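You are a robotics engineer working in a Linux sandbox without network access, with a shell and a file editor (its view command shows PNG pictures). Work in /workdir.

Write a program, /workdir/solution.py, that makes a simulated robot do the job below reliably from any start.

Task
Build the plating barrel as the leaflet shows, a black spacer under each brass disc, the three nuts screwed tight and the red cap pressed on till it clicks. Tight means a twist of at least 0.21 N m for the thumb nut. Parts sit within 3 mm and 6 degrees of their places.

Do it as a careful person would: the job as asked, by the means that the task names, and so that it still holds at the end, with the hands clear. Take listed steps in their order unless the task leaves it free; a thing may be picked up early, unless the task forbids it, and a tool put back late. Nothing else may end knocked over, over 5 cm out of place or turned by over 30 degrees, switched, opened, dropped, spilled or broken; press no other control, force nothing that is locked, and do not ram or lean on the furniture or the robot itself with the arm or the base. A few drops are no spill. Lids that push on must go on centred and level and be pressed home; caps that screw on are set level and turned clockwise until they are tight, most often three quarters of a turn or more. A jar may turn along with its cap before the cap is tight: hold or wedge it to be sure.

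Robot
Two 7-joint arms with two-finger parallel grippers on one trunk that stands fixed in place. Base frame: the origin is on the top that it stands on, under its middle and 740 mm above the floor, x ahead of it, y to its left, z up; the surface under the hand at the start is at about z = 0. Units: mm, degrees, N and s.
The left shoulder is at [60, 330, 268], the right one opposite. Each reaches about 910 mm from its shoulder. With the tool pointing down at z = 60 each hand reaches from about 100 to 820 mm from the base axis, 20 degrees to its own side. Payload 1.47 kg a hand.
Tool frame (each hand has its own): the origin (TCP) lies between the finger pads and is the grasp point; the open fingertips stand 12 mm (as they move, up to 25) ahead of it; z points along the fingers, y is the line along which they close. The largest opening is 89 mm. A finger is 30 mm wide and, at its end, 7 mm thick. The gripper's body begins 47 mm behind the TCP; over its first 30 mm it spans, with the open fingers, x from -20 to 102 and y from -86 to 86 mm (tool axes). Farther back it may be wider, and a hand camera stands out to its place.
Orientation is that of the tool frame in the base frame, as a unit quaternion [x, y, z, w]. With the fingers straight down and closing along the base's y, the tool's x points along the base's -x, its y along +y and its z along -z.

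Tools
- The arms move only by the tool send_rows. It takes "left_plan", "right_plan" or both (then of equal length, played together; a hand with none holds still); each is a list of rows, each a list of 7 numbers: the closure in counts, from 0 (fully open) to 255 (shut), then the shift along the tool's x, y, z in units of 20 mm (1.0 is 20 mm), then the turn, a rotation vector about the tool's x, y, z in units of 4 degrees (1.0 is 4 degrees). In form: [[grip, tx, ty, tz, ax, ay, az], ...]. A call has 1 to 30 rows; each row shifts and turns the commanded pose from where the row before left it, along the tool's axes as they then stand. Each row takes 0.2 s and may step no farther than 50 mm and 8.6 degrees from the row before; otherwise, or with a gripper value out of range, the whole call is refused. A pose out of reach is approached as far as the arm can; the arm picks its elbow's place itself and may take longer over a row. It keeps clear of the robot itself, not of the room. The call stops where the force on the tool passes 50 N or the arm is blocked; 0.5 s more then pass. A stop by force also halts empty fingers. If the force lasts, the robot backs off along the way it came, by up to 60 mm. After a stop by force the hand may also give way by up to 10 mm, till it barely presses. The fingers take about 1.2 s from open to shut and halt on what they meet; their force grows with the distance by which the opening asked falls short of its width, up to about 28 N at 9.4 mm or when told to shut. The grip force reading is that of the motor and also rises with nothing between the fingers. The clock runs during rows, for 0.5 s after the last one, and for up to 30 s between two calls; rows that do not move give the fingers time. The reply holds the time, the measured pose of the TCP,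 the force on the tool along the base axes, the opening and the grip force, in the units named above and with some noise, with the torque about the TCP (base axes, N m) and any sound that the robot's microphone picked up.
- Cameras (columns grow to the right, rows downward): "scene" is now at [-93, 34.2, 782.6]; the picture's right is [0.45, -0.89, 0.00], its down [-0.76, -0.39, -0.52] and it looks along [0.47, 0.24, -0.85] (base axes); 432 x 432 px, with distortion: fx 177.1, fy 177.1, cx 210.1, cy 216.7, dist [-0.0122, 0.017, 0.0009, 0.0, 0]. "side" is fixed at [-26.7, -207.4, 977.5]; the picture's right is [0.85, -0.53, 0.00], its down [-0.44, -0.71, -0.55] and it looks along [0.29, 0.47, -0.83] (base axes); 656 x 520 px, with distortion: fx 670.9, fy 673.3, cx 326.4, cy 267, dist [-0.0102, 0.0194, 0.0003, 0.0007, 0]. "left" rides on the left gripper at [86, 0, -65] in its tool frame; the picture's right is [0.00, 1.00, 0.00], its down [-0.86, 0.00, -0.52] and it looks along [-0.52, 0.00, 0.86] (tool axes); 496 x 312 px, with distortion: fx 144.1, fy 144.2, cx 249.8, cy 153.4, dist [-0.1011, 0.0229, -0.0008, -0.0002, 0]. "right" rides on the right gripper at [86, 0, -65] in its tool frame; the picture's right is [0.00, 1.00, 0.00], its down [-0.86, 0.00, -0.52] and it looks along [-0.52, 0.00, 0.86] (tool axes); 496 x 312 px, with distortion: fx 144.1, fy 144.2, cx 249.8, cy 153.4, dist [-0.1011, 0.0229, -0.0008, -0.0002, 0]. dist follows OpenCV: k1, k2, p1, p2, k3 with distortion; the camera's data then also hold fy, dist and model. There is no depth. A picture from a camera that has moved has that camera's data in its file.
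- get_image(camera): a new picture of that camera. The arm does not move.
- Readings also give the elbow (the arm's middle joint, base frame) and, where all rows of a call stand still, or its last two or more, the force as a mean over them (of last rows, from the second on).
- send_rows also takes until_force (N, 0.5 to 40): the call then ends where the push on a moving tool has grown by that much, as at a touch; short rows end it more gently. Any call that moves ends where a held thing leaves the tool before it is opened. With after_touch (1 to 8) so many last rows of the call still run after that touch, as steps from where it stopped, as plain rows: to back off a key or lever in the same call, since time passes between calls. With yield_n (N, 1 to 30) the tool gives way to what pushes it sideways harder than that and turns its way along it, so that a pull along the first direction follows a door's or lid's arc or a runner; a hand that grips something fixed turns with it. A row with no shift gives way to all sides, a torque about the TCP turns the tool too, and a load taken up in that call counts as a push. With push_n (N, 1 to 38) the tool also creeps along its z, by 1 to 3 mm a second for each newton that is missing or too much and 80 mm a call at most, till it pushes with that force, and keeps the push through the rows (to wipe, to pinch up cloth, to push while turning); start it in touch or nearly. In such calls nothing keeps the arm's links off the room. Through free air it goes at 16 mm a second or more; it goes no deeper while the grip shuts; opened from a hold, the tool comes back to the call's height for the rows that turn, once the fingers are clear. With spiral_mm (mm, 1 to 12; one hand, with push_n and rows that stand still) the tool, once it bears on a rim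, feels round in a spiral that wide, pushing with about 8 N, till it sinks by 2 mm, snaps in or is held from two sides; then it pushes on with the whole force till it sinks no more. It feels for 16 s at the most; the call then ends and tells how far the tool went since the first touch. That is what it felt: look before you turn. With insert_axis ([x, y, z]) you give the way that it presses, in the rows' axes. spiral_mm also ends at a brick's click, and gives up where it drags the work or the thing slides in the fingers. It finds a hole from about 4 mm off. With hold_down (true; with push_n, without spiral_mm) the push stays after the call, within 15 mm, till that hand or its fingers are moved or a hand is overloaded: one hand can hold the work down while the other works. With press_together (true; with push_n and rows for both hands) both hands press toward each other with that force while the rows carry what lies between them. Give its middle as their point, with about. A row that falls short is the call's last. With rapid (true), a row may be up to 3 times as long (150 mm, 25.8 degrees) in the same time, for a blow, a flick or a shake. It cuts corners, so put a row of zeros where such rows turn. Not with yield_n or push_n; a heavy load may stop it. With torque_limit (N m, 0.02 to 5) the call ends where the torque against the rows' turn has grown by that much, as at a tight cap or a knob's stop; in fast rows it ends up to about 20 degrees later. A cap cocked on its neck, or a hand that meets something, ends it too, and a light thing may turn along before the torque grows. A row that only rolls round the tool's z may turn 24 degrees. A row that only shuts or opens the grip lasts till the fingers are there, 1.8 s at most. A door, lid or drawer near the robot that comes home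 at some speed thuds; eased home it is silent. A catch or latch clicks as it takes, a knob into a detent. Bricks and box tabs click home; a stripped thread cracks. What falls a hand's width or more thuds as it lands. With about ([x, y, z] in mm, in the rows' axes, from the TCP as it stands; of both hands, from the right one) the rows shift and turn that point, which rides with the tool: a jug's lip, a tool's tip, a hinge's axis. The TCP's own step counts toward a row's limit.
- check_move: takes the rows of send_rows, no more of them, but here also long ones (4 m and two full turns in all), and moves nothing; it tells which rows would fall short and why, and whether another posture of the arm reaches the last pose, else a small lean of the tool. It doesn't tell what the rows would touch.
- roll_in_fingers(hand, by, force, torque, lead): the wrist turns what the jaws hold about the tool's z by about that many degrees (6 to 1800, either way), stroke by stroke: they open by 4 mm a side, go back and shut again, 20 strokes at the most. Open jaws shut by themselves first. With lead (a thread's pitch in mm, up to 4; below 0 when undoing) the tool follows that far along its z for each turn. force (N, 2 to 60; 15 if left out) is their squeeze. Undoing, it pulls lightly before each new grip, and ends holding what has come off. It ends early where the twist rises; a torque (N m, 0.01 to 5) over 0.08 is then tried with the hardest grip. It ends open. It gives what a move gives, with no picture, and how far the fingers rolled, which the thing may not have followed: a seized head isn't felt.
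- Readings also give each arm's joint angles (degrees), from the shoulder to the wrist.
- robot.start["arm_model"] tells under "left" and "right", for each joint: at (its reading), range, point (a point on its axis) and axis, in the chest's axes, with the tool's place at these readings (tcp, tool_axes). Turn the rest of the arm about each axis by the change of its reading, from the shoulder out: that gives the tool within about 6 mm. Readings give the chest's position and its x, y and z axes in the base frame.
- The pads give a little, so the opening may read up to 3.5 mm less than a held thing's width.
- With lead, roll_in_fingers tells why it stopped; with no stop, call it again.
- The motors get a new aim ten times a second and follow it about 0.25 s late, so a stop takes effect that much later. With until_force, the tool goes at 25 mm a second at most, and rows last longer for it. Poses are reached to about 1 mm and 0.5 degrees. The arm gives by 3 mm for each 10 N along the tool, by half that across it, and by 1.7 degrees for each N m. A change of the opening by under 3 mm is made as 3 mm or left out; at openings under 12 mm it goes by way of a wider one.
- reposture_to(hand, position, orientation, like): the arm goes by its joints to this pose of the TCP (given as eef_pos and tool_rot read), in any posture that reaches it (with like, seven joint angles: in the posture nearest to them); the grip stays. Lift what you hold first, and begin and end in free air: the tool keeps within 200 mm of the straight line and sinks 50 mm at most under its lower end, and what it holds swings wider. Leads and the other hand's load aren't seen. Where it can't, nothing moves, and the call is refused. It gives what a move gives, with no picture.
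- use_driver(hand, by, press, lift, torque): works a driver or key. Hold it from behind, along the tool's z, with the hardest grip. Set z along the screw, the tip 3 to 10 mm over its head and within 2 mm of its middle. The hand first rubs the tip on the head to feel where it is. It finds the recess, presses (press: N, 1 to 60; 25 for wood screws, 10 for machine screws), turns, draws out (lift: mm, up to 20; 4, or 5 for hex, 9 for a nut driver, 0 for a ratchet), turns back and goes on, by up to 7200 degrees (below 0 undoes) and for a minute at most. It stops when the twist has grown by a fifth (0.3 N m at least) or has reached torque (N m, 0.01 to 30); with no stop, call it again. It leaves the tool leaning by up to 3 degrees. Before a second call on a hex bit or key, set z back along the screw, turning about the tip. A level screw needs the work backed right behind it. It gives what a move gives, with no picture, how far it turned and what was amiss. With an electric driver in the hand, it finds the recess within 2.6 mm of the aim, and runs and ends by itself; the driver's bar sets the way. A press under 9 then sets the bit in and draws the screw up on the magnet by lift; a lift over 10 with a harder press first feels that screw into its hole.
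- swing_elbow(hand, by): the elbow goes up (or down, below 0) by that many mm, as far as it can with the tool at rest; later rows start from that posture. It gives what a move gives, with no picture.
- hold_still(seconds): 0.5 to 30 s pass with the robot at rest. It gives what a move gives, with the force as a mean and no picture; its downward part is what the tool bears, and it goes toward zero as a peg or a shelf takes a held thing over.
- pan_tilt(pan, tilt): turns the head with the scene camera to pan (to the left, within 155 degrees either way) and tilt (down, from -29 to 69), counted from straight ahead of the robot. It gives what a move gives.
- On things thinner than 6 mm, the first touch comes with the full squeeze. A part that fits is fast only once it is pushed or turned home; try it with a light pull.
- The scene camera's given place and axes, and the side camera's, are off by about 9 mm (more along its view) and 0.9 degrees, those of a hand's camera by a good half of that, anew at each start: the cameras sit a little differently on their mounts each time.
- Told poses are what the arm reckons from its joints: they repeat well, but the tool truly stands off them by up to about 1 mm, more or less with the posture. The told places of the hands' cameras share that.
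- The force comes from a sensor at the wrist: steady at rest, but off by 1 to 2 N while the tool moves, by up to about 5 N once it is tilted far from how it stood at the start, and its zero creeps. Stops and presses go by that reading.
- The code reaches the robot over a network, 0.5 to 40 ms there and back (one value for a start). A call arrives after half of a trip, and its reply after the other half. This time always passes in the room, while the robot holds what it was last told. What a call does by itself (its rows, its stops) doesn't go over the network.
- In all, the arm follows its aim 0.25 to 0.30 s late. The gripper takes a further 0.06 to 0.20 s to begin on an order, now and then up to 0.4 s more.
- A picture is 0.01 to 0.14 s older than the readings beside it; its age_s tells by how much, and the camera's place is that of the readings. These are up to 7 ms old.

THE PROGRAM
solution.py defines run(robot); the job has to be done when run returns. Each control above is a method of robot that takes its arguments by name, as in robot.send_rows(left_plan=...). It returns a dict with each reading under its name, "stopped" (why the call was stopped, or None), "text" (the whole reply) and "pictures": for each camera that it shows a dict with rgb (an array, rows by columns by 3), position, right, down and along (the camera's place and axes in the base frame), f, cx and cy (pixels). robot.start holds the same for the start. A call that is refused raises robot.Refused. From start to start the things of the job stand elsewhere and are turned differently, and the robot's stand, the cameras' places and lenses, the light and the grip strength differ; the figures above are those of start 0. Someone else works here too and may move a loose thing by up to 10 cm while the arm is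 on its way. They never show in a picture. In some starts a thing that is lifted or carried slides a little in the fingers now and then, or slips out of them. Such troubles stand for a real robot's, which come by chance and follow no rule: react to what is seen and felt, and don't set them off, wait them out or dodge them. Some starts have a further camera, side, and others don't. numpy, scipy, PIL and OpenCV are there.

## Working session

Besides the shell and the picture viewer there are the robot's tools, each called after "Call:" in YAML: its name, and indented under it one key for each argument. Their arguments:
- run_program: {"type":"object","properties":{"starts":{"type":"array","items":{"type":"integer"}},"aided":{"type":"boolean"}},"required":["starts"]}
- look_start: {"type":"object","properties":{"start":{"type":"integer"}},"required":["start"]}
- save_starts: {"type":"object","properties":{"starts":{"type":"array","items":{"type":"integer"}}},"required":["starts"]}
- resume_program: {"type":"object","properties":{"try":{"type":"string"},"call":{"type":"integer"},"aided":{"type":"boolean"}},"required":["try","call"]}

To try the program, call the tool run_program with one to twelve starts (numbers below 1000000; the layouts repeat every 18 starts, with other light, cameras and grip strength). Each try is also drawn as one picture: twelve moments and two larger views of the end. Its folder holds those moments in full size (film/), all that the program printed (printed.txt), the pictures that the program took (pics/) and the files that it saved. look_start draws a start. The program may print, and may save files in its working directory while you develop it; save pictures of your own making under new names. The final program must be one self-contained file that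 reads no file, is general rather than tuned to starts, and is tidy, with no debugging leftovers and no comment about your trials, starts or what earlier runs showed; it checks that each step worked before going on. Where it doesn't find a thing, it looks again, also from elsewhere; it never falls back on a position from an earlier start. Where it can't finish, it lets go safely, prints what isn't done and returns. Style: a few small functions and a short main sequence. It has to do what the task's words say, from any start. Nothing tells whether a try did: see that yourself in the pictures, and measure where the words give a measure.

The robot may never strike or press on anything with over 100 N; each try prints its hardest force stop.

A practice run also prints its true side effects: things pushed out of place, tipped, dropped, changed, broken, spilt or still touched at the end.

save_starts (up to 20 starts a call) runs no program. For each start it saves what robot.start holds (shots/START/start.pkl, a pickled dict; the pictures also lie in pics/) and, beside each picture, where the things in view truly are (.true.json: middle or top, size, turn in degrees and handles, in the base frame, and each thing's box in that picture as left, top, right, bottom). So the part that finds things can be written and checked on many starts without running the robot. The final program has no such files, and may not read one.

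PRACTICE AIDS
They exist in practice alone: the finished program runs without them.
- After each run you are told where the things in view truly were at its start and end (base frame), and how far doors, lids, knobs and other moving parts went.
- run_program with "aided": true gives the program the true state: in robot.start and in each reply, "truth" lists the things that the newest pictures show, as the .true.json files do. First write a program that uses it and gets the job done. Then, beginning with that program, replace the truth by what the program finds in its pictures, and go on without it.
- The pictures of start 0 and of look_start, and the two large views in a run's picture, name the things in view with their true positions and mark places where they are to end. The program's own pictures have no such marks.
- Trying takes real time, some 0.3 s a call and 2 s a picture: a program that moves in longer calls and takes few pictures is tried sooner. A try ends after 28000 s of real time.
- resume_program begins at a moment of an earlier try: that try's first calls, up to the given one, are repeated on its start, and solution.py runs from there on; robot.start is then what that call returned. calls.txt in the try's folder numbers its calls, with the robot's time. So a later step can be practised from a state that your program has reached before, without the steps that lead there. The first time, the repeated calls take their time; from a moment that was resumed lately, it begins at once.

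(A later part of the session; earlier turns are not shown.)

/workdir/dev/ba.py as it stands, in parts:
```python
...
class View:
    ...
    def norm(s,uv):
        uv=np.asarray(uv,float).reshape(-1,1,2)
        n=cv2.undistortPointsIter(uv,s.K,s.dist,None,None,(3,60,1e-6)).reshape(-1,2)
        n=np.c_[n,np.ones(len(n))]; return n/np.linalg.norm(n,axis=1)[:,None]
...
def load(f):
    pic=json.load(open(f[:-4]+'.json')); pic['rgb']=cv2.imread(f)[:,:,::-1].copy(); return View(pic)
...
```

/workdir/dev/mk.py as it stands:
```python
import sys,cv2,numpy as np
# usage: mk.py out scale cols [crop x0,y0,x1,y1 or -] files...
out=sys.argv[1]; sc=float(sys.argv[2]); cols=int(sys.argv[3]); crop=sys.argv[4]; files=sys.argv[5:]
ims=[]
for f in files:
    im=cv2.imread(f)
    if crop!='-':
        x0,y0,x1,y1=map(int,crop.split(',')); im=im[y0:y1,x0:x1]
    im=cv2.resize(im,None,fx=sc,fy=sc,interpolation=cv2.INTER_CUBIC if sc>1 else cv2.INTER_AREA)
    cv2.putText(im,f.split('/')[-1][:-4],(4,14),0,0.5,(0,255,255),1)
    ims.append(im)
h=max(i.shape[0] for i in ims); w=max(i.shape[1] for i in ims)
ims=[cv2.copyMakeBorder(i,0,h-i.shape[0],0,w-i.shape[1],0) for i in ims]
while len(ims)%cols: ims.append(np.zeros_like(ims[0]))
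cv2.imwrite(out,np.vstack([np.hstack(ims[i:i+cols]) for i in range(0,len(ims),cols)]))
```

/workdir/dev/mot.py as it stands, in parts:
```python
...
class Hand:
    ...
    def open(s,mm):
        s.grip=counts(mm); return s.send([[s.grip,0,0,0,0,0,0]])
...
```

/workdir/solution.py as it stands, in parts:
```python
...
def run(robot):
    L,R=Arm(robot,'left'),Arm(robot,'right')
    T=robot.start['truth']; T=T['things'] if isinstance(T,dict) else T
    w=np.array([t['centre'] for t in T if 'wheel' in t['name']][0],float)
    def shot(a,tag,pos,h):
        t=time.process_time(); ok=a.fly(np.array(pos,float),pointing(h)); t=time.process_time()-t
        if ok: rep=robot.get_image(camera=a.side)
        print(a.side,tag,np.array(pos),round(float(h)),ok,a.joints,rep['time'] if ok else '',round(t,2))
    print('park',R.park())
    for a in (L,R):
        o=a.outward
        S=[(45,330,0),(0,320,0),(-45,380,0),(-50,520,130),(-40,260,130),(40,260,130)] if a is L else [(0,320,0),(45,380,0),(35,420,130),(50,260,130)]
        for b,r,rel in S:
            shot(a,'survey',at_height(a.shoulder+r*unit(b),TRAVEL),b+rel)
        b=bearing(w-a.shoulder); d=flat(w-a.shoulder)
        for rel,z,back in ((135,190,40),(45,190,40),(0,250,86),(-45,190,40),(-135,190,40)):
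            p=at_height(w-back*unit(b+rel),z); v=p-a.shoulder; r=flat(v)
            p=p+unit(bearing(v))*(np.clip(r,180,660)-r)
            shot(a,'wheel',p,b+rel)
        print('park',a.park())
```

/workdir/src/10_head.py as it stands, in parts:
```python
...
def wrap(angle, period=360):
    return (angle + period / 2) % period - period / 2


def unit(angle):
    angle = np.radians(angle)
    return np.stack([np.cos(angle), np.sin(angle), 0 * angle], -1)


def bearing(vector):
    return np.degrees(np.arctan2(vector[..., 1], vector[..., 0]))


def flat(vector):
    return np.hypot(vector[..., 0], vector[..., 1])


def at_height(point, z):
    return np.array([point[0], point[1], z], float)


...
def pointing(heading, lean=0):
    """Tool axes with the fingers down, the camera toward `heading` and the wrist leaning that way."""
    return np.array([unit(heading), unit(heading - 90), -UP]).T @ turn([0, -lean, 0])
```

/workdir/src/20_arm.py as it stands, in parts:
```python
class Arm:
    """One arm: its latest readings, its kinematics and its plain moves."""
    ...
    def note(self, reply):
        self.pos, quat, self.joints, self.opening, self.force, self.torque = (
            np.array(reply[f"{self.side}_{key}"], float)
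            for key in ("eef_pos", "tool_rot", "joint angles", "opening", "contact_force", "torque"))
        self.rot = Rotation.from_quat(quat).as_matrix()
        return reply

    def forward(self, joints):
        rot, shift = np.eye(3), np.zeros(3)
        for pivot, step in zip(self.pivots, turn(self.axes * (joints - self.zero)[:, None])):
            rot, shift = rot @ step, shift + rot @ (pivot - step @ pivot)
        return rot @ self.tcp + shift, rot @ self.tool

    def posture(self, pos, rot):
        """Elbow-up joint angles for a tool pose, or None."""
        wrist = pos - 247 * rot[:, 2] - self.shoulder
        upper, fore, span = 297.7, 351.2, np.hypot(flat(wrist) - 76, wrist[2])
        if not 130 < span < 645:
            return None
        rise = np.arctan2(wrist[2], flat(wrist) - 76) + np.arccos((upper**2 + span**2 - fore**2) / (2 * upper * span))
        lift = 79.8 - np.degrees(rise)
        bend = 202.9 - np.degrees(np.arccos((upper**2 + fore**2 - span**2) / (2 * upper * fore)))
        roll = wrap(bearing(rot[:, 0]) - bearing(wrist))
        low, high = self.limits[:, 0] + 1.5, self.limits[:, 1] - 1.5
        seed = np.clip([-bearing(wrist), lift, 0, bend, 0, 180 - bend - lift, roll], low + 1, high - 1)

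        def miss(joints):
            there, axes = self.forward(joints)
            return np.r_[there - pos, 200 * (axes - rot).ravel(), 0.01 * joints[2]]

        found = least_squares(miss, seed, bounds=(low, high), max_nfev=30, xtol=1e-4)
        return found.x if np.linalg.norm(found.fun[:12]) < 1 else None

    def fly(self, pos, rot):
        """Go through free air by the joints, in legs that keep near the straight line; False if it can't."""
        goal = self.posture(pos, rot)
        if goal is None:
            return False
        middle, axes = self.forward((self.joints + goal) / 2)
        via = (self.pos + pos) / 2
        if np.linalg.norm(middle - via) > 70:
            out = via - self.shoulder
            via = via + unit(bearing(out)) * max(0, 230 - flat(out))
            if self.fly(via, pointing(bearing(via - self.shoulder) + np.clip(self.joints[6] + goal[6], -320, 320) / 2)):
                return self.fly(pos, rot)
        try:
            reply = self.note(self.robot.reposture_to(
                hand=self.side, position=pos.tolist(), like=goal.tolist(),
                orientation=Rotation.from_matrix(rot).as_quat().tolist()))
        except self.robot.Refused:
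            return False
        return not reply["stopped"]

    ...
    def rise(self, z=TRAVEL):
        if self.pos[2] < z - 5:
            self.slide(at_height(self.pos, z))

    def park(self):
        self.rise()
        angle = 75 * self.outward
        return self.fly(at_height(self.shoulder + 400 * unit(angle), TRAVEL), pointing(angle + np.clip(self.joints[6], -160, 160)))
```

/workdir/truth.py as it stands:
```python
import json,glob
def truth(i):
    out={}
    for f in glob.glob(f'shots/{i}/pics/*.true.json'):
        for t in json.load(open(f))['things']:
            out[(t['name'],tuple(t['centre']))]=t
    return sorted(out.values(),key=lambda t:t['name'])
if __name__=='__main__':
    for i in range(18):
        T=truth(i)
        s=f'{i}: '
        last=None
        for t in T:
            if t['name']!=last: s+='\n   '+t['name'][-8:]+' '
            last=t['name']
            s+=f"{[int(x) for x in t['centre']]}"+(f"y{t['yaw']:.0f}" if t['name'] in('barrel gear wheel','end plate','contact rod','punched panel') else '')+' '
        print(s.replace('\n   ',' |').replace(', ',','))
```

```bash
cd /workdir; python - <<'E'
s=open('src/20_arm.py').read()
s=s.replace("roll = wrap(bearing(rot[:, 0]) - bearing(wrist))","roll = self.outward * wrap(bearing(rot[:, 0]) - bearing(wrist))")
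s=s.replace("np.clip([-bearing(wrist), lift,","np.clip([-self.outward * bearing(wrist), lift,")
old=s[s.index("    def fly("):s.index("        try:\n            reply = self.note(self.robot.reposture_to(")]
new='''    def fly(self, pos, rot, splits=2):
        """Go through free air by the joints, in legs that keep near the straight line; False if it can't."""
        goal = self.posture(pos, rot)
        if goal is None:
            return False
        via = (self.pos + pos) / 2
        if splits and np.linalg.norm(self.forward((self.joints + goal) / 2)[0] - via) > 70:
            out = via - self.shoulder
            via = via + unit(bearing(out)) * max(0, 230 - flat(out))
            if self.fly(via, self.rolled(via, (self.joints[6] + goal[6]) / 2), splits - 1):
                return self.fly(pos, rot, splits - 1)
'''
s=s.replace(old,new)
s=s.replace('''    def fly(''','''    def rolled(self, pos, roll):
        """Upright tool axes at a place, with the last joint at about `roll`."""
        return pointing(bearing(pos - self.shoulder) + self.outward * np.clip(roll, -150, 150))

    def fly(''')
old=s[s.index("        angle = 75 * self.outward"):]
s=s.replace(old,'''        rest = at_height(self.shoulder + 400 * unit(75 * self.outward), TRAVEL)
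        return self.fly(rest, self.rolled(rest, self.joints[6]))
''')
open('src/20_arm.py','w').write(s)
E
cat > dev/mock.py <<'E'
import pickle,numpy as np,sys
sys.path.insert(0,'/workdir')
from scipy.spatial.transform import Rotation
from truth import truth
class Mock:
    class Refused(Exception): pass
    def __init__(s,i):
        s.start=pickle.load(open(f'/workdir/shots/{i}/start.pkl','rb')); s.start['truth']=truth(i); s.state=dict(s.start); s.log=[]
    def reposture_to(s,hand,position,orientation,like):
        s.log.append((hand,np.array(s.state[hand+'_joint angles']),np.array(like)))
        s.state.update({hand+'_eef_pos':position,hand+'_tool_rot':orientation,hand+'_joint angles':like,'stopped':None}); return dict(s.state)
    def get_image(s,camera): return dict(s.state)
    def send_rows(s,**k):
        for h in ('left','right'):
            for r in k.get(h+'_plan',[]):
                R=Rotation.from_quat(s.state[h+'_tool_rot']); s.state[h+'_eef_pos']=np.array(s.state[h+'_eef_pos'])+R.apply(np.array(r[1:4])*20)
                s.state[h+'_tool_rot']=(R*Rotation.from_rotvec(np.array(r[4:])*4,degrees=True)).as_quat()
        return dict(s.state)
E
python - <<'E'
import sys; sys.path.insert(0,'dev')
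from mock import *
import solution as S
for i in (0,12):
    m=Mock(i); S.run(m)
    A={h:S.Arm(m,h) for h in('left','right')}
    for h,a,b in m.log:
        P=np.array([A[h].forward(a+(b-a)*t)[0] for t in np.linspace(0,1,11)])
        print(h,P[0],P[-1],'zmin',P[:,2].min().round(),'xmax',P[:,0].max().round())
E
```

```text
park True
left survey [293.2 563.3 290. ] 45 True [-45.  -29.2   0.  134.   -0.   75.2   0. ] 0.0 0.0
left survey [379.9 330.  290. ] 0 True [  0.  -31.2   0.  135.5  -0.   75.8   0. ] 0.0 0.0
left survey [328.6  61.3 290. ] -45 True [ 45.  -19.1   0.  126.   -0.   73.1   0. ] 0.0 0.0
left survey [394.1 -68.3 290. ] 80 True [ 50.    8.1   0.   97.   -0.   75.  130. ] 0.0 0.0
left survey [259.1 162.9 290. ] 90 True [ 40.  -44.2   0.  143.3  -0.   80.8 130. ] 0.0 0.0
left survey [259.1 497.1 290. ] 170 True [-40.  -44.2   0.  143.3  -0.   80.8 130. ] 0.0 0.0
left wheel [316.3 201.5 190. ] 114 True [ 26.6 -35.1   0.  154.6  -0.   60.5 140.7] 0.0 0.0
left wheel [263.5 221.7 190. ] 24 True [ 28.  -50.2   0.  162.7  -0.   67.5  52.1] 0.0 0.0
left wheel [228.  265.6 250. ] -21 True [ 21.  -64.8   0.  158.3  -0.   86.5   0. ] 0.0 0.0
left wheel [283.7 274.5 190. ] -66 True [ 13.9 -50.2   0.  162.7  -0.   67.6 -52. ] 0.0 0.0
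left wheel [336.5 254.3 190. ] -156 True [  15.3  -35.1   -0.   154.6   -0.    60.5 -140.7] 0.0 0.0
park True
right survey [ 379.9 -330.   290. ] 0 True [ -0.  -31.2  -0.  135.5  -0.   75.8  -0. ] 0.0 0.01
right survey [328.6 -61.3 290. ] 45 True [ 45.  -19.1  -0.  126.   -0.   73.1  -0. ] 0.0 0.0
right survey [403.9 -89.1 290. ] 165 True [  35.   -11.3   -0.   118.8   -0.    72.5 -130. ] 0.0 0.0
right survey [ 227.  -130.8  290. ] 180 True [  50.   -44.1   -0.   143.3   -0.    80.8 -130. ] 0.0 0.0
right wheel [337.1 253.  190. ] 202 True [  64.6   37.5   -0.    70.5    0.    72.  -137.5] 0.0 0.01
right wheel [315.  200.9 190. ] 112 True [ 64.3  24.7  -0.   90.5   0.   64.8 -47.8] 0.0 0.0
right wheel [266.5 158.8 250. ] 67 True [67.1 10.9 -0.  99.9 -0.  69.2 -0. ] 0.0 0.0
right wheel [262.9 223.  190. ] 22 True [69.8 24.7 -0.  90.5  0.  64.8 47.7] 0.0 0.0
right wheel [285.  275.1 190. ] -68 True [ 69.6  37.5  -0.   70.5   0.   72.  137.5] 0.0 0.0
park True
right [461.5  31.  313.2] [ 387.1 -155.9  307.1] zmin 307.0 xmax 462.0
right [ 387.1 -155.9  307.1] [ 312.5 -342.7  301.4] zmin 301.0 xmax 387.0
right [ 312.5 -342.7  301.4] [ 238.  -529.6  295.7] zmin 296.0 xmax 313.0
right [ 238.  -529.6  295.7] [ 163.4 -716.4  290. ] zmin 290.0 xmax 238.0
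left [376.5 518.2 295.4] [293.2 563.3 290. ] zmin 290.0 xmax 376.0
left [293.2 563.3 290. ] [379.9 330.  290. ] zmin 290.0 xmax 380.0
left [379.9 330.  290. ] [328.6  61.3 290. ] zmin 290.0 xmax 388.0
left [328.6  61.3 290. ] [394.1 -68.3 290. ] zmin 290.0 xmax 394.0
left [394.1 -68.3 290. ] [259.1 162.9 290. ] zmin 290.0 xmax 394.0
left [259.1 162.9 290. ] [259.1 497.1 290. ] zmin 290.0 xmax 320.0
left [259.1 497.1 290. ] [316.3 201.5 190. ] zmin 190.0 xmax 341.0
left [316.3 201.5 190. ] [263.5 221.7 190. ] zmin 190.0 xmax 316.0
left [263.5 221.7 190. ] [228.  265.6 250. ] zmin 190.0 xmax 263.0
left [228.  265.6 250. ] [283.7 274.5 190. ] zmin 190.0 xmax 284.0
left [283.7 274.5 190. ] [336.5 254.3 190. ] zmin 190.0 xmax 337.0
left [336.5 254.3 190. ] [250.  485.3 290. ] zmin 190.0 xmax 341.0
left [250.  485.3 290. ] [163.4 716.4 290. ] zmin 290.0 xmax 250.0
right [ 163.4 -716.4  290. ] [ 271.7 -523.2  290. ] zmin 290.0 xmax 272.0
right [ 271.7 -523.2  290. ] [ 379.9 -330.   290. ] zmin 290.0 xmax 380.0
right [ 379.9 -330.   290. ] [328.6 -61.3 290. ] zmin 290.0 xmax 388.0
right [328.6 -61.3 290. ] [403.9 -89.1 290. ] zmin 290.0 xmax 404.0
right [403.9 -89.1 290. ] [ 227.  -130.8  290. ] zmin 290.0 xmax 404.0
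right [ 227.  -130.8  290. ] [282.   61.1 240. ] zmin 240.0 xmax 282.0
right [282.   61.1 240. ] [337.1 253.  190. ] zmin 190.0 xmax 337.0
right [337.1 253.  190. ] [315.  200.9 190. ] zmin 190.0 xmax 337.0
right [315.  200.9 190. ] [266.5 158.8 250. ] zmin 190.0 xmax 315.0
right [266.5 158.8 250. ] [262.9 223.  190. ] zmin 190.0 xmax 267.0
right [262.9 223.  190. ] [285.  275.1 190. ] zmin 190.0 xmax 285.0
right [285.  275.1 190. ] [268.2  36.2 290. ] zmin 190.0 xmax 291.0
right [268.2  36.2 290. ] [ 251.4 -202.6  290. ] zmin 290.0 xmax 280.0
right [ 251.4 -202.6  290. ] [ 232.8 -481.7  290. ] zmin 290.0 xmax 289.0
right [ 232.8 -481.7  290. ] [ 163.4 -716.4  290. ] zmin 290.0 xmax 235.0
park True
left survey [293.3 563.3 290. ] 45 True [-45.  -29.2   0.  134.    0.   75.2   0. ] 0.0 0.0
left survey [380. 330. 290.] 0 True [  0.  -31.2   0.  135.5   0.   75.8   0. ] 0.0 0.0
left survey [328.7  61.3 290. ] -45 True [ 45.  -19.1   0.  126.    0.   73.1   0. ] 0.0 0.0
left survey [394.2 -68.3 290. ] 80 True [ 50.    8.1  -0.   97.    0.   75.  130. ] 0.0 0.0
left survey [259.2 162.9 290. ] 90 True [ 40.  -44.2  -0.  143.3   0.   80.8 130. ] 0.0 0.0
left survey [259.2 497.1 290. ] 170 True [-40.  -44.2  -0.  143.3   0.   80.8 130. ] 0.0 0.0
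left wheel [  0.8 129.3 190. ] 36 True [106.4 -56.7  -0.  165.3   0.   71.4 142.8] 0.0 0.01
left wheel [  0.5 160.1 190. ] -54 True [109.3 -66.3  -0.  168.6   0.   77.7  55.6] 0.0 0.0
left wheel [ 32.9 152.1 250. ] -99 True [ 98.7 -64.8   0.  158.3   0.   86.5   0. ] 0.0 0.0
left wheel [ 66.1 150.1 190. ] -144 True [ 88.  -66.3  -0.  168.6   0.   77.7 -55.6] 0.0 0.0
left wheel [ 56.7 120.8 190. ] -234 True [  90.9  -56.7   -0.   165.3    0.    71.4 -142.8] 0.0 0.0
park True
right survey [ 380. -330.  290.] 0 True [  0.  -31.2   0.  135.5  -0.   75.8   0. ] 0.0 0.01
right survey [328.7 -61.3 290. ] 45 True [ 45.  -19.1   0.  126.   -0.   73.1   0. ] 0.0 0.0
right survey [404.  -89.1 290. ] 165 True [  35.   -11.3    0.   118.8   -0.    72.5 -130. ] 0.0 0.0
right survey [ 227.1 -130.8  290. ] 180 True [  50.   -44.1    0.   143.3   -0.    80.8 -130. ] 0.0 0.0
right wheel [ 59.7 182.8 190. ] 228 True [  90.    10.2   -0.   110.9    0.    58.9 -138.2] 0.0 0.0
right wheel [ 62.8 126.3 190. ] 138 True [ 89.6  -0.1   0.  123.6  -0.   56.5 -48.6] 0.0 0.0
right wheel [ 37.8  67.1 250. ] 93 True [ 93.2 -14.5   0.  128.5  -0.   66.1   0. ] 0.0 0.0
right wheel [  6.3 123.2 190. ] 48 True [ 96.8  -0.1   0.  123.6  -0.   56.5  48.6] 0.0 0.0
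right wheel [  3.2 179.7 190. ] -42 True [ 96.4  10.2   0.  110.9   0.   58.9 138.2] 0.0 0.0
park True
right [386.   60.7 317.2] [ 338.3 -134.2  310. ] zmin 310.0 xmax 386.0
right [ 338.3 -134.2  310. ] [ 290.  -328.2  303.3] zmin 303.0 xmax 340.0
right [ 290.  -328.2  303.3] [ 226.8 -522.3  296.7] zmin 297.0 xmax 292.0
right [ 226.8 -522.3  296.7] [ 163.5 -716.4  290. ] zmin 290.0 xmax 227.0
left [416.4 447.4 332.1] [293.3 563.3 290. ] zmin 290.0 xmax 416.0
left [293.3 563.3 290. ] [380. 330. 290.] zmin 290.0 xmax 380.0
left [380. 330. 290.] [328.7  61.3 290. ] zmin 290.0 xmax 388.0
left [328.7  61.3 290. ] [394.2 -68.3 290. ] zmin 290.0 xmax 394.0
left [394.2 -68.3 290. ] [259.2 162.9 290. ] zmin 290.0 xmax 394.0
left [259.2 162.9 290. ] [259.2 497.1 290. ] zmin 290.0 xmax 320.0
left [259.2 497.1 290. ] [283.7 276.3 240. ] zmin 240.0 xmax 300.0
left [283.7 276.3 240. ] [  0.8 129.3 190. ] zmin 190.0 xmax 284.0
left [  0.8 129.3 190. ] [  0.5 160.1 190. ] zmin 190.0 xmax 1.0
left [  0.5 160.1 190. ] [ 32.9 152.1 250. ] zmin 190.0 xmax 33.0
left [ 32.9 152.1 250. ] [ 66.1 150.1 190. ] zmin 190.0 xmax 66.0
left [ 66.1 150.1 190. ] [ 56.7 120.8 190. ] zmin 190.0 xmax 66.0
left [ 56.7 120.8 190. ] [289.2 311.1 290. ] zmin 190.0 xmax 289.0
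left [289.2 311.1 290. ] [173.3 530.2 290. ] zmin 290.0 xmax 290.0
left [173.3 530.2 290. ] [163.5 716.4 290. ] zmin 290.0 xmax 178.0
right [ 163.5 -716.4  290. ] [ 271.8 -523.2  290. ] zmin 290.0 xmax 272.0
right [ 271.8 -523.2  290. ] [ 380. -330.  290.] zmin 290.0 xmax 380.0
right [ 380. -330.  290.] [328.7 -61.3 290. ] zmin 290.0 xmax 388.0
right [328.7 -61.3 290. ] [404.  -89.1 290. ] zmin 290.0 xmax 404.0
right [404.  -89.1 290. ] [ 227.1 -130.8  290. ] zmin 290.0 xmax 404.0
right [ 227.1 -130.8  290. ] [ 59.7 182.8 190. ] zmin 190.0 xmax 227.0
right [ 59.7 182.8 190. ] [ 62.8 126.3 190. ] zmin 190.0 xmax 63.0
right [ 62.8 126.3 190. ] [ 37.8  67.1 250. ] zmin 190.0 xmax 63.0
right [ 37.8  67.1 250. ] [  6.3 123.2 190. ] zmin 190.0 xmax 38.0
right [  6.3 123.2 190. ] [  3.2 179.7 190. ] zmin 190.0 xmax 6.0
right [  3.2 179.7 190. ] [ 141.5 -114.9  290. ] zmin 190.0 xmax 141.0
right [ 141.5 -114.9  290. ] [ 228.8 -486.3  290. ] zmin 290.0 xmax 290.0
right [ 228.8 -486.3  290. ] [ 163.5 -716.4  290. ] zmin 290.0 xmax 230.0
```

```bash
cd /workdir; python - <<'E'
s=open('src/20_arm.py').read()
s=s.replace('''        via = (self.pos + pos) / 2
        if splits and np.linalg.norm(self.forward((self.joints + goal) / 2)[0] - via) > 70:
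''','''        via, middle = (self.pos + pos) / 2, self.forward((self.joints + goal) / 2)[0]
        if splits and (np.linalg.norm(middle - via) > 170 or middle[0] > max(pos[0], self.pos[0], 440) + 10):
''')
open('src/20_arm.py','w').write(s)
E
```

```text
(no output)
```

Call:
run_program:
  starts: [0,1,12,15]
  aided: true

```text
start 0: the program crashed; ended at 8 s after 4 calls; force stops 0; side effects: none; picture: runs/019_start0/film.png
truly, at the start (base frame, mm): barrel gear wheel middle [300.0, 238.0, 65.0], turned -91.0 degrees; punched panel middle [197.0, 415.0, 53.0], turned -77.0 degrees; punched panel middle [230.0, 423.0, 53.0], turned -77.0 degrees; punched panel middle [263.0, 431.0, 53.0], turned -77.0 degrees; punched panel middle [296.0, 438.0, 53.0], turned -77.0 degrees; punched panel middle [329.0, 446.0, 53.0], turned -77.0 degrees; punched panel middle [363.0, 454.0, 53.0], turned -77.0 degrees; contact rod middle [350.0, 55.0, 74.0], turned -90.0 degrees; spacer middle [432.0, 322.0, 8.0], turned -93.0 degrees; contact disc middle [429.0, 268.0, 4.0], turned -123.0 degrees; spacer middle [447.0, 171.0, 8.0], turned 116.0 degrees; contact disc middle [288.0, -1.0, 22.0], turned -90.0 degrees; spacer middle [170.0, 223.0, 8.0], turned -7.0 degrees; contact disc middle [288.0, -57.0, 22.0], turned -90.0 degrees; end plate middle [237.0, 614.0, 12.0], turned 161.0 degrees; bearing bush middle [161.0, 284.0, 11.0], turned -16.0 degrees
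truly, at the end (base frame, mm): barrel gear wheel middle [300.0, 238.0, 65.0], turned -91.0 degrees; punched panel middle [197.0, 415.0, 53.0], turned -77.0 degrees; punched panel middle [230.0, 423.0, 53.0], turned -77.0 degrees; punched panel middle [263.0, 431.0, 53.0], turned -77.0 degrees; punched panel middle [296.0, 438.0, 53.0], turned -77.0 degrees; punched panel middle [329.0, 446.0, 53.0], turned -77.0 degrees; punched panel middle [363.0, 454.0, 53.0], turned -77.0 degrees; contact rod middle [350.0, 55.0, 74.0], turned -90.0 degrees; spacer middle [432.0, 322.0, 8.0], turned -93.0 degrees; contact disc middle [429.0, 268.0, 4.0], turned -123.0 degrees; spacer middle [447.0, 171.0, 8.0], turned 116.0 degrees; contact disc middle [288.0, -1.0, 22.0], turned -90.0 degrees; spacer middle [170.0, 223.0, 8.0], turned -7.0 degrees; contact disc middle [288.0, -57.0, 22.0], turned -90.0 degrees; end plate middle [237.0, 614.0, 12.0], turned 161.0 degrees; bearing bush middle [161.0, 284.0, 11.0], turned -16.0 degrees
park True
Traceback (most recent call last):
  File "solution.py", line 17, in run
    shot(a,'survey',at_height(a.shoulder+r*unit(b),TRAVEL),b+rel)
    ~~~~^^^^^^^^^^^^^^^^^^^^^^^^^^^^^^^^^^^^^^^^^^^^^^^^^^^^^^^^^
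  File "solution.py", line 11, in shot
    print(a.side,tag,np.array(pos),round(float(h)),ok,a.joints,rep['time'] if ok else '',round(t,2))
                                                               ~~~^^^^^^^^
KeyError: 'time'

start 1: the program crashed; ended at 7 s after 4 calls; force stops 0; side effects: none; picture: runs/019_start1/film.png
truly, at the start (base frame, mm): barrel gear wheel middle [316.0, 316.0, 65.0], turned -81.0 degrees; punched panel middle [112.0, 481.0, 53.0], turned -69.0 degrees; punched panel middle [144.0, 493.0, 53.0], turned -69.0 degrees; punched panel middle [176.0, 506.0, 53.0], turned -69.0 degrees; punched panel middle [207.0, 518.0, 53.0], turned -69.0 degrees; punched panel middle [239.0, 530.0, 53.0], turned -69.0 degrees; punched panel middle [271.0, 542.0, 53.0], turned -69.0 degrees; contact rod middle [358.0, 166.0, 74.0], turned -87.0 degrees; spacer middle [131.0, 199.0, 8.0], turned 72.0 degrees; contact disc middle [181.0, 243.0, 4.0], turned -173.0 degrees; spacer middle [183.0, 294.0, 8.0], turned -100.0 degrees; contact disc middle [299.0, 107.0, 22.0], turned -87.0 degrees; spacer middle [196.0, 337.0, 8.0], turned -59.0 degrees; contact disc middle [302.0, 51.0, 22.0], turned -87.0 degrees; end plate middle [168.0, 697.0, 12.0], turned -6.0 degrees; bearing bush middle [448.0, 141.0, 11.0], turned 116.0 degrees
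truly, at the end (base frame, mm): barrel gear wheel middle [316.0, 316.0, 65.0], turned -81.0 degrees; punched panel middle [112.0, 481.0, 53.0], turned -69.0 degrees; punched panel middle [144.0, 493.0, 53.0], turned -69.0 degrees; punched panel middle [176.0, 506.0, 53.0], turned -69.0 degrees; punched panel middle [207.0, 518.0, 53.0], turned -69.0 degrees; punched panel middle [239.0, 530.0, 53.0], turned -69.0 degrees; punched panel middle [271.0, 542.0, 53.0], turned -69.0 degrees; contact rod middle [358.0, 166.0, 74.0], turned -87.0 degrees; spacer middle [131.0, 199.0, 8.0], turned 72.0 degrees; contact disc middle [181.0, 243.0, 4.0], turned -173.0 degrees; spacer middle [183.0, 294.0, 8.0], turned -100.0 degrees; contact disc middle [299.0, 107.0, 22.0], turned -87.0 degrees; spacer middle [196.0, 337.0, 8.0], turned -59.0 degrees; contact disc middle [302.0, 51.0, 22.0], turned -87.0 degrees; end plate middle [168.0, 697.0, 12.0], turned -6.0 degrees; bearing bush middle [448.0, 141.0, 11.0], turned 116.0 degrees
park True
Traceback (most recent call last):
  File "solution.py", line 17, in run
    shot(a,'survey',at_height(a.shoulder+r*unit(b),TRAVEL),b+rel)
    ~~~~^^^^^^^^^^^^^^^^^^^^^^^^^^^^^^^^^^^^^^^^^^^^^^^^^^^^^^^^^
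  File "solution.py", line 11, in shot
    print(a.side,tag,np.array(pos),round(float(h)),ok,a.joints,rep['time'] if ok else '',round(t,2))
                                                               ~~~^^^^^^^^
KeyError: 'time'

start 12: the program crashed; ended at 9 s after 4 calls; force stops 0; side effects: none; picture: runs/019_start12/film.png
truly, at the start (base frame, mm): barrel gear wheel middle [33.0, 153.0, 65.0], turned 94.0 degrees; punched panel middle [208.0, 257.0, 53.0], turned -55.0 degrees; punched panel middle [236.0, 277.0, 53.0], turned -55.0 degrees; punched panel middle [264.0, 296.0, 53.0], turned -55.0 degrees; punched panel middle [292.0, 315.0, 53.0], turned -55.0 degrees; punched panel middle [320.0, 334.0, 53.0], turned -55.0 degrees; punched panel middle [348.0, 354.0, 53.0], turned -55.0 degrees; contact rod middle [317.0, -26.0, 74.0], turned -90.0 degrees; spacer middle [270.0, 112.0, 8.0], turned 15.0 degrees; contact disc middle [369.0, 147.0, 4.0], turned -25.0 degrees; spacer middle [276.0, 67.0, 8.0], turned 115.0 degrees; contact disc middle [120.0, 8.0, 4.0], turned -173.0 degrees; spacer middle [242.0, 186.0, 8.0], turned 35.0 degrees; contact disc middle [391.0, 82.0, 4.0], turned -71.0 degrees; end plate middle [311.0, 514.0, 12.0], turned -11.0 degrees; bearing bush middle [543.0, -149.0, 11.0], turned -104.0 degrees
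truly, at the end (base frame, mm): barrel gear wheel middle [33.0, 153.0, 65.0], turned 94.0 degrees; punched panel middle [208.0, 257.0, 53.0], turned -55.0 degrees; punched panel middle [236.0, 277.0, 53.0], turned -55.0 degrees; punched panel middle [264.0, 296.0, 53.0], turned -55.0 degrees; punched panel middle [292.0, 315.0, 53.0], turned -55.0 degrees; punched panel middle [320.0, 334.0, 53.0], turned -55.0 degrees; punched panel middle [348.0, 354.0, 53.0], turned -55.0 degrees; contact rod middle [317.0, -26.0, 74.0], turned -90.0 degrees; spacer middle [270.0, 112.0, 8.0], turned 15.0 degrees; contact disc middle [369.0, 147.0, 4.0], turned -25.0 degrees; spacer middle [276.0, 67.0, 8.0], turned 115.0 degrees; contact disc middle [120.0, 8.0, 4.0], turned -173.0 degrees; spacer middle [242.0, 186.0, 8.0], turned 35.0 degrees; contact disc middle [391.0, 82.0, 4.0], turned -71.0 degrees; end plate middle [311.0, 514.0, 12.0], turned -11.0 degrees; bearing bush middle [543.0, -149.0, 11.0], turned -104.0 degrees
park True
Traceback (most recent call last):
  File "solution.py", line 17, in run
    shot(a,'survey',at_height(a.shoulder+r*unit(b),TRAVEL),b+rel)
    ~~~~^^^^^^^^^^^^^^^^^^^^^^^^^^^^^^^^^^^^^^^^^^^^^^^^^^^^^^^^^
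  File "solution.py", line 11, in shot
    print(a.side,tag,np.array(pos),round(float(h)),ok,a.joints,rep['time'] if ok else '',round(t,2))
                                                               ~~~^^^^^^^^
KeyError: 'time'

start 15: the program crashed; ended at 8 s after 4 calls; force stops 0; side effects: none; picture: runs/019_start15/film.png
truly, at the start (base frame, mm): barrel gear wheel middle [264.0, 252.0, 65.0], turned -106.0 degrees; punched panel middle [217.0, 425.0, 53.0], turned -93.0 degrees; punched panel middle [251.0, 424.0, 53.0], turned -93.0 degrees; punched panel middle [285.0, 422.0, 53.0], turned -93.0 degrees; punched panel middle [319.0, 420.0, 53.0], turned -93.0 degrees; punched panel middle [352.0, 418.0, 53.0], turned -93.0 degrees; punched panel middle [386.0, 417.0, 53.0], turned -93.0 degrees; contact rod middle [367.0, 42.0, 74.0], turned -90.0 degrees; spacer middle [134.0, 188.0, 8.0], turned 158.0 degrees; contact disc middle [305.0, 42.0, 22.0], turned -90.0 degrees; spacer middle [426.0, 269.0, 8.0], turned 143.0 degrees; contact disc middle [145.0, 9.0, 4.0], turned 68.0 degrees; spacer middle [387.0, 135.0, 8.0], turned -169.0 degrees; contact disc middle [457.0, -63.0, 4.0], turned 38.0 degrees; end plate middle [232.0, 612.0, 12.0], turned 126.0 degrees; bearing bush middle [525.0, 31.0, 11.0], turned 169.0 degrees
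truly, at the end (base frame, mm): barrel gear wheel middle [264.0, 252.0, 65.0], turned -106.0 degrees; punched panel middle [217.0, 425.0, 53.0], turned -93.0 degrees; punched panel middle [251.0, 424.0, 53.0], turned -93.0 degrees; punched panel middle [285.0, 422.0, 53.0], turned -93.0 degrees; punched panel middle [319.0, 420.0, 53.0], turned -93.0 degrees; punched panel middle [352.0, 418.0, 53.0], turned -93.0 degrees; punched panel middle [386.0, 417.0, 53.0], turned -93.0 degrees; contact rod middle [367.0, 42.0, 74.0], turned -90.0 degrees; spacer middle [134.0, 188.0, 8.0], turned 158.0 degrees; contact disc middle [305.0, 42.0, 22.0], turned -90.0 degrees; spacer middle [426.0, 269.0, 8.0], turned 143.0 degrees; contact disc middle [145.0, 9.0, 4.0], turned 68.0 degrees; spacer middle [387.0, 135.0, 8.0], turned -169.0 degrees; contact disc middle [457.0, -63.0, 4.0], turned 38.0 degrees; end plate middle [232.0, 612.0, 12.0], turned 126.0 degrees; bearing bush middle [525.0, 31.0, 11.0], turned 169.0 degrees
park True
Traceback (most recent call last):
  File "solution.py", line 17, in run
    shot(a,'survey',at_height(a.shoulder+r*unit(b),TRAVEL),b+rel)
    ~~~~^^^^^^^^^^^^^^^^^^^^^^^^^^^^^^^^^^^^^^^^^^^^^^^^^^^^^^^^^
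  File "solution.py", line 11, in shot
    print(a.side,tag,np.array(pos),round(float(h)),ok,a.joints,rep['time'] if ok else '',round(t,2))
                                                               ~~~^^^^^^^^
KeyError: 'time'
```

```bash
cd /workdir; python - <<'E'
s=open('solution.py').read()
s=s.replace("rep['time'] if ok else '',round(t,2))","round(t,2),file=open('log.txt','a'))").replace("print('park',R.park())","R.park()").replace("print('park',a.park())","a.park()")
open('solution.py','w').write(s)
E
```

```text
(no output)
```

Call:
run_program:
  starts: [0]
  aided: true

```text
start 0: the program ran to its end; ended at 64 s after 47 calls; force stops 0; side effects: none; picture: runs/020_start0/film.png
truly, at the start (base frame, mm): barrel gear wheel middle [300.0, 238.0, 65.0], turned -91.0 degrees; punched panel middle [197.0, 415.0, 53.0], turned -77.0 degrees; punched panel middle [230.0, 423.0, 53.0], turned -77.0 degrees; punched panel middle [263.0, 431.0, 53.0], turned -77.0 degrees; punched panel middle [296.0, 438.0, 53.0], turned -77.0 degrees; punched panel middle [329.0, 446.0, 53.0], turned -77.0 degrees; punched panel middle [363.0, 454.0, 53.0], turned -77.0 degrees; contact rod middle [350.0, 55.0, 74.0], turned -90.0 degrees; spacer middle [432.0, 322.0, 8.0], turned -93.0 degrees; contact disc middle [429.0, 268.0, 4.0], turned -123.0 degrees; spacer middle [447.0, 171.0, 8.0], turned 116.0 degrees; contact disc middle [288.0, -1.0, 22.0], turned -90.0 degrees; spacer middle [170.0, 223.0, 8.0], turned -7.0 degrees; contact disc middle [288.0, -57.0, 22.0], turned -90.0 degrees; end plate middle [237.0, 614.0, 12.0], turned 161.0 degrees; bearing bush middle [161.0, 284.0, 11.0], turned -16.0 degrees
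truly, at the end (base frame, mm): barrel gear wheel middle [300.0, 238.0, 65.0], turned -91.0 degrees; punched panel middle [197.0, 415.0, 53.0], turned -77.0 degrees; punched panel middle [230.0, 423.0, 53.0], turned -77.0 degrees; punched panel middle [263.0, 431.0, 53.0], turned -77.0 degrees; punched panel middle [296.0, 438.0, 53.0], turned -77.0 degrees; punched panel middle [329.0, 446.0, 53.0], turned -77.0 degrees; punched panel middle [363.0, 454.0, 53.0], turned -77.0 degrees; contact rod middle [350.0, 55.0, 74.0], turned -90.0 degrees; spacer middle [432.0, 322.0, 8.0], turned -93.0 degrees; contact disc middle [429.0, 268.0, 4.0], turned -123.0 degrees; spacer middle [447.0, 171.0, 8.0], turned 116.0 degrees; contact disc middle [288.0, -1.0, 22.0], turned -90.0 degrees; spacer middle [170.0, 223.0, 8.0], turned -7.0 degrees; contact disc middle [288.0, -57.0, 22.0], turned -90.0 degrees; end plate middle [237.0, 614.0, 12.0], turned 161.0 degrees; bearing bush middle [161.0, 284.0, 11.0], turned -16.0 degrees
```

```bash
cd /workdir; cat runs/020_start0/log.txt; cut -c1-40 runs/020_start0/calls.txt | tr '\n' ';'; python dev/mk.py view/a.png 1 4 - $(ls runs/020_start0/pics/*_{left,right}.png | grep -v 000_)
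```

```text
left survey [293.2 563.3 290. ] 45 True [-43.6 -29.4  -1.1 134.2  -0.7  75.    0.6] 0.01
left survey [379.9 330.  290. ] 0 True [  0.  -31.1   0.1 135.4   0.1  75.8  -0.1] 0.01
left survey [328.6  61.3 290. ] -45 True [ 44.4 -19.3   0.3 126.1   0.2  73.   -0.4] 0.01
left survey [394.1 -68.3 290. ] 80 True [ 43.9   7.9   6.4  97.2  -0.7  74.8 130.3] 0.01
left survey [259.1 162.9 290. ] 90 True [ 41.7 -43.9  -1.2 143.1  -0.8  80.9 131.1] 0.0
left survey [259.1 497.1 290. ] 170 True [-39.5 -44.   -0.3 143.2  -0.2  80.9 130.1] 0.01
left wheel [316.3 201.5 190. ] 114 True [ 24.8 -35.    2.  154.5   1.1  60.7 139.9] 0.0
left wheel [263.5 221.7 190. ] 24 True [ 28.9 -50.   -1.  162.5  -0.6  67.6  52.4] 0.01
left wheel [228.  265.6 250. ] -21 True [ 20.4 -64.8   0.2 158.2   0.4  86.5  -0.4] 0.01
left wheel [283.7 274.5 190. ] -66 True [ 14.4 -50.1  -0.2 162.5  -0.4  67.6 -51.5] 0.01
left wheel [336.5 254.3 190. ] -156 True [  16.8  -34.8   -1.2  154.3   -0.9   60.8 -139.7] 0.0
right survey [ 379.9 -330.   290. ] 0 True [ -0.3 -31.3   0.2 135.5   0.1  75.7  -0.1] 0.01
right survey [328.6 -61.3 290. ] 45 True [ 44.6 -18.9   0.6 125.8   0.   73.3   0.2] 0.0
right survey [403.9 -89.1 290. ] 165 True [  37.1  -11.3   -2.   118.7   -0.2   72.6 -130. ] 0.01
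right survey [ 227.  -130.8  290. ] 180 True [  50.4  -44.4   -0.1  143.5   -0.3   80.8 -129.3] 0.01
right wheel [337.1 253.  190. ] 202 True [  62.4   37.6    3.5   70.3   -2.4   72.3 -136.2] 0.01
right wheel [315.  200.9 190. ] 112 True [ 64.3  24.7   0.1  90.5  -0.2  64.9 -47.4] 0.01
right wheel [266.5 158.8 250. ] 67 True [ 70.   10.5  -3.1 100.4   0.5  68.9  -0.3] 0.0
right wheel [262.9 223.  190. ] 22 True [69.2 24.7  0.6 90.4 -0.1 64.9 47.7] 0.0
right wheel [285.  275.1 190. ] -68 True [ 70.1  37.5  -0.9  70.4   0.8  72.2 137.4] 0.0
1 2.0 s reposture_to;2 5.0 s reposture_to;3 8.6 s reposture_to;4 8.6 s get_image;5 10.3 s reposture_to;6 10.3 s get_image;7 12.7 s reposture_to;8 12.7 s get_image;9 16.2 s reposture_to;10 16.2 s get_image;11 18.7 s reposture_to;12 18.7 s get_image;13 21.1 s reposture_to;14 21.1 s get_image;15 23.2 s reposture_to;16 23.2 s get_image;17 25.7 s reposture_to;18 25.7 s get_image;19 27.5 s reposture_to;20 27.5 s get_image;21 29.2 s reposture_to;22 29.2 s get_image;23 31.7 s reposture_to;24 31.7 s get_image;25 32.9 s send_rows;26 35.5 s reposture_to;27 39.6 s reposture_to;28 39.6 s get_image;29 41.3 s reposture_to;30 41.3 s get_image;31 44.5 s reposture_to;32 44.6 s get_image;33 46.1 s reposture_to;34 46.1 s get_image;35 48.5 s reposture_to;36 48.5 s get_image;37 50.9 s reposture_to;38 51.0 s get_image;39 52.6 s reposture_to;40 52.6 s get_image;41 54.3 s reposture_to;42 54.3 s get_image;43 56.8 s reposture_to;44 56.8 s get_image;45 58.1 s send_rows;46 60.7 s reposture_to;47 64.3 s reposture_to;
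```

View /workdir/view/a.png

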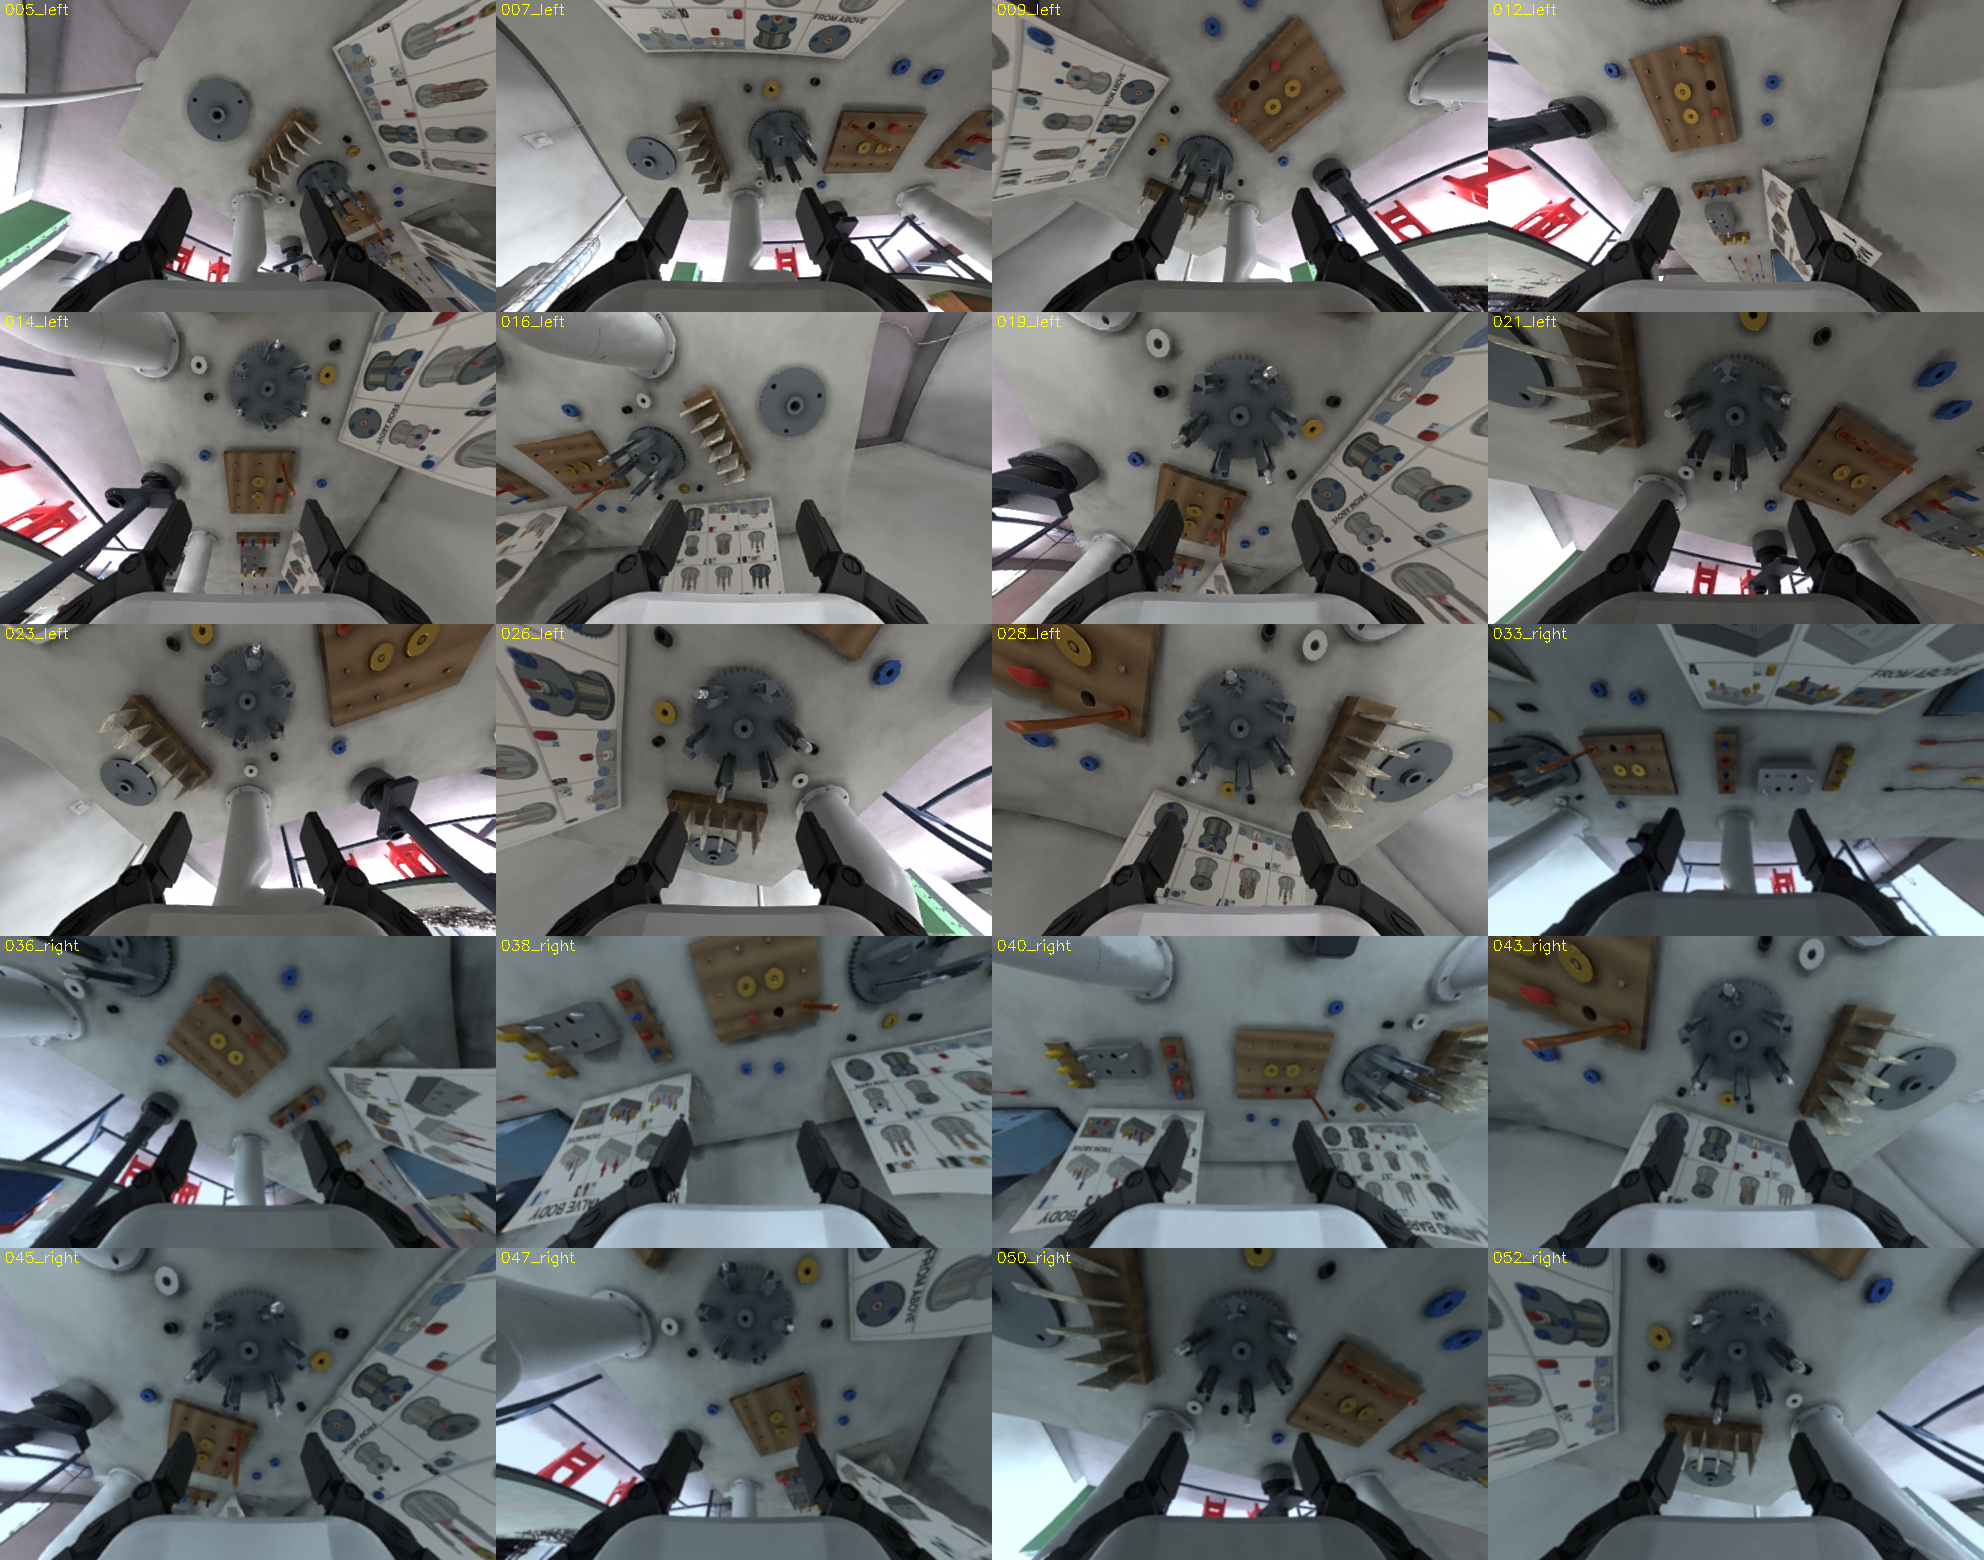

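```bash
cd /workdir; python - <<'E'
s=open('solution.py').read()
s=s.replace("        a.park()\n","""        if a is L:
            P=[t for t in T if 'panel' in t['name']]; E=[t for t in T if 'plate' in t['name']]
            a.rise()
            if P:
                c=np.mean([t['centre'] for t in P],0); h=P[0]['yaw']
                if abs(wrap(h-bearing(c-a.shoulder)))>150: h+=180
                shot(a,'rack',at_height(c-50*unit(h),200),h)
            if E:
                c=np.array(E[0]['centre'],float); h=bearing(c-a.shoulder)-40
                shot(a,'plate',at_height(c-60*unit(h),190),h)
            a.park()
""")
open('solution.py','w').write(s)
E
tail -22 solution.py; python - <<'E'
import sys; sys.path.insert(0,'dev')
from mock import *
import solution as S
S.run(Mock(3))
E
rm log.txt
```

```text
    R.park()
    for a in (L,R):
        o=a.outward
        S=[(45,330,0),(0,320,0),(-45,380,0),(-50,520,130),(-40,260,130),(40,260,130)] if a is L else [(0,320,0),(45,380,0),(35,420,130),(50,260,130)]
        for b,r,rel in S:
            shot(a,'survey',at_height(a.shoulder+r*unit(b),TRAVEL),b+rel)
        b=bearing(w-a.shoulder); d=flat(w-a.shoulder)
        for rel,z,back in ((135,190,40),(45,190,40),(0,250,86),(-45,190,40),(-135,190,40)):
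            p=at_height(w-back*unit(b+rel),z); v=p-a.shoulder; r=flat(v)
            p=p+unit(bearing(v))*(np.clip(r,180,660)-r)
            shot(a,'wheel',p,b+rel)
        if a is L:
            P=[t for t in T if 'panel' in t['name']]; E=[t for t in T if 'plate' in t['name']]
            a.rise()
            if P:
                c=np.mean([t['centre'] for t in P],0); h=P[0]['yaw']
                if abs(wrap(h-bearing(c-a.shoulder)))>150: h+=180
                shot(a,'rack',at_height(c-50*unit(h),200),h)
            if E:
                c=np.array(E[0]['centre'],float); h=bearing(c-a.shoulder)-40
                shot(a,'plate',at_height(c-60*unit(h),190),h)
            a.park()
```

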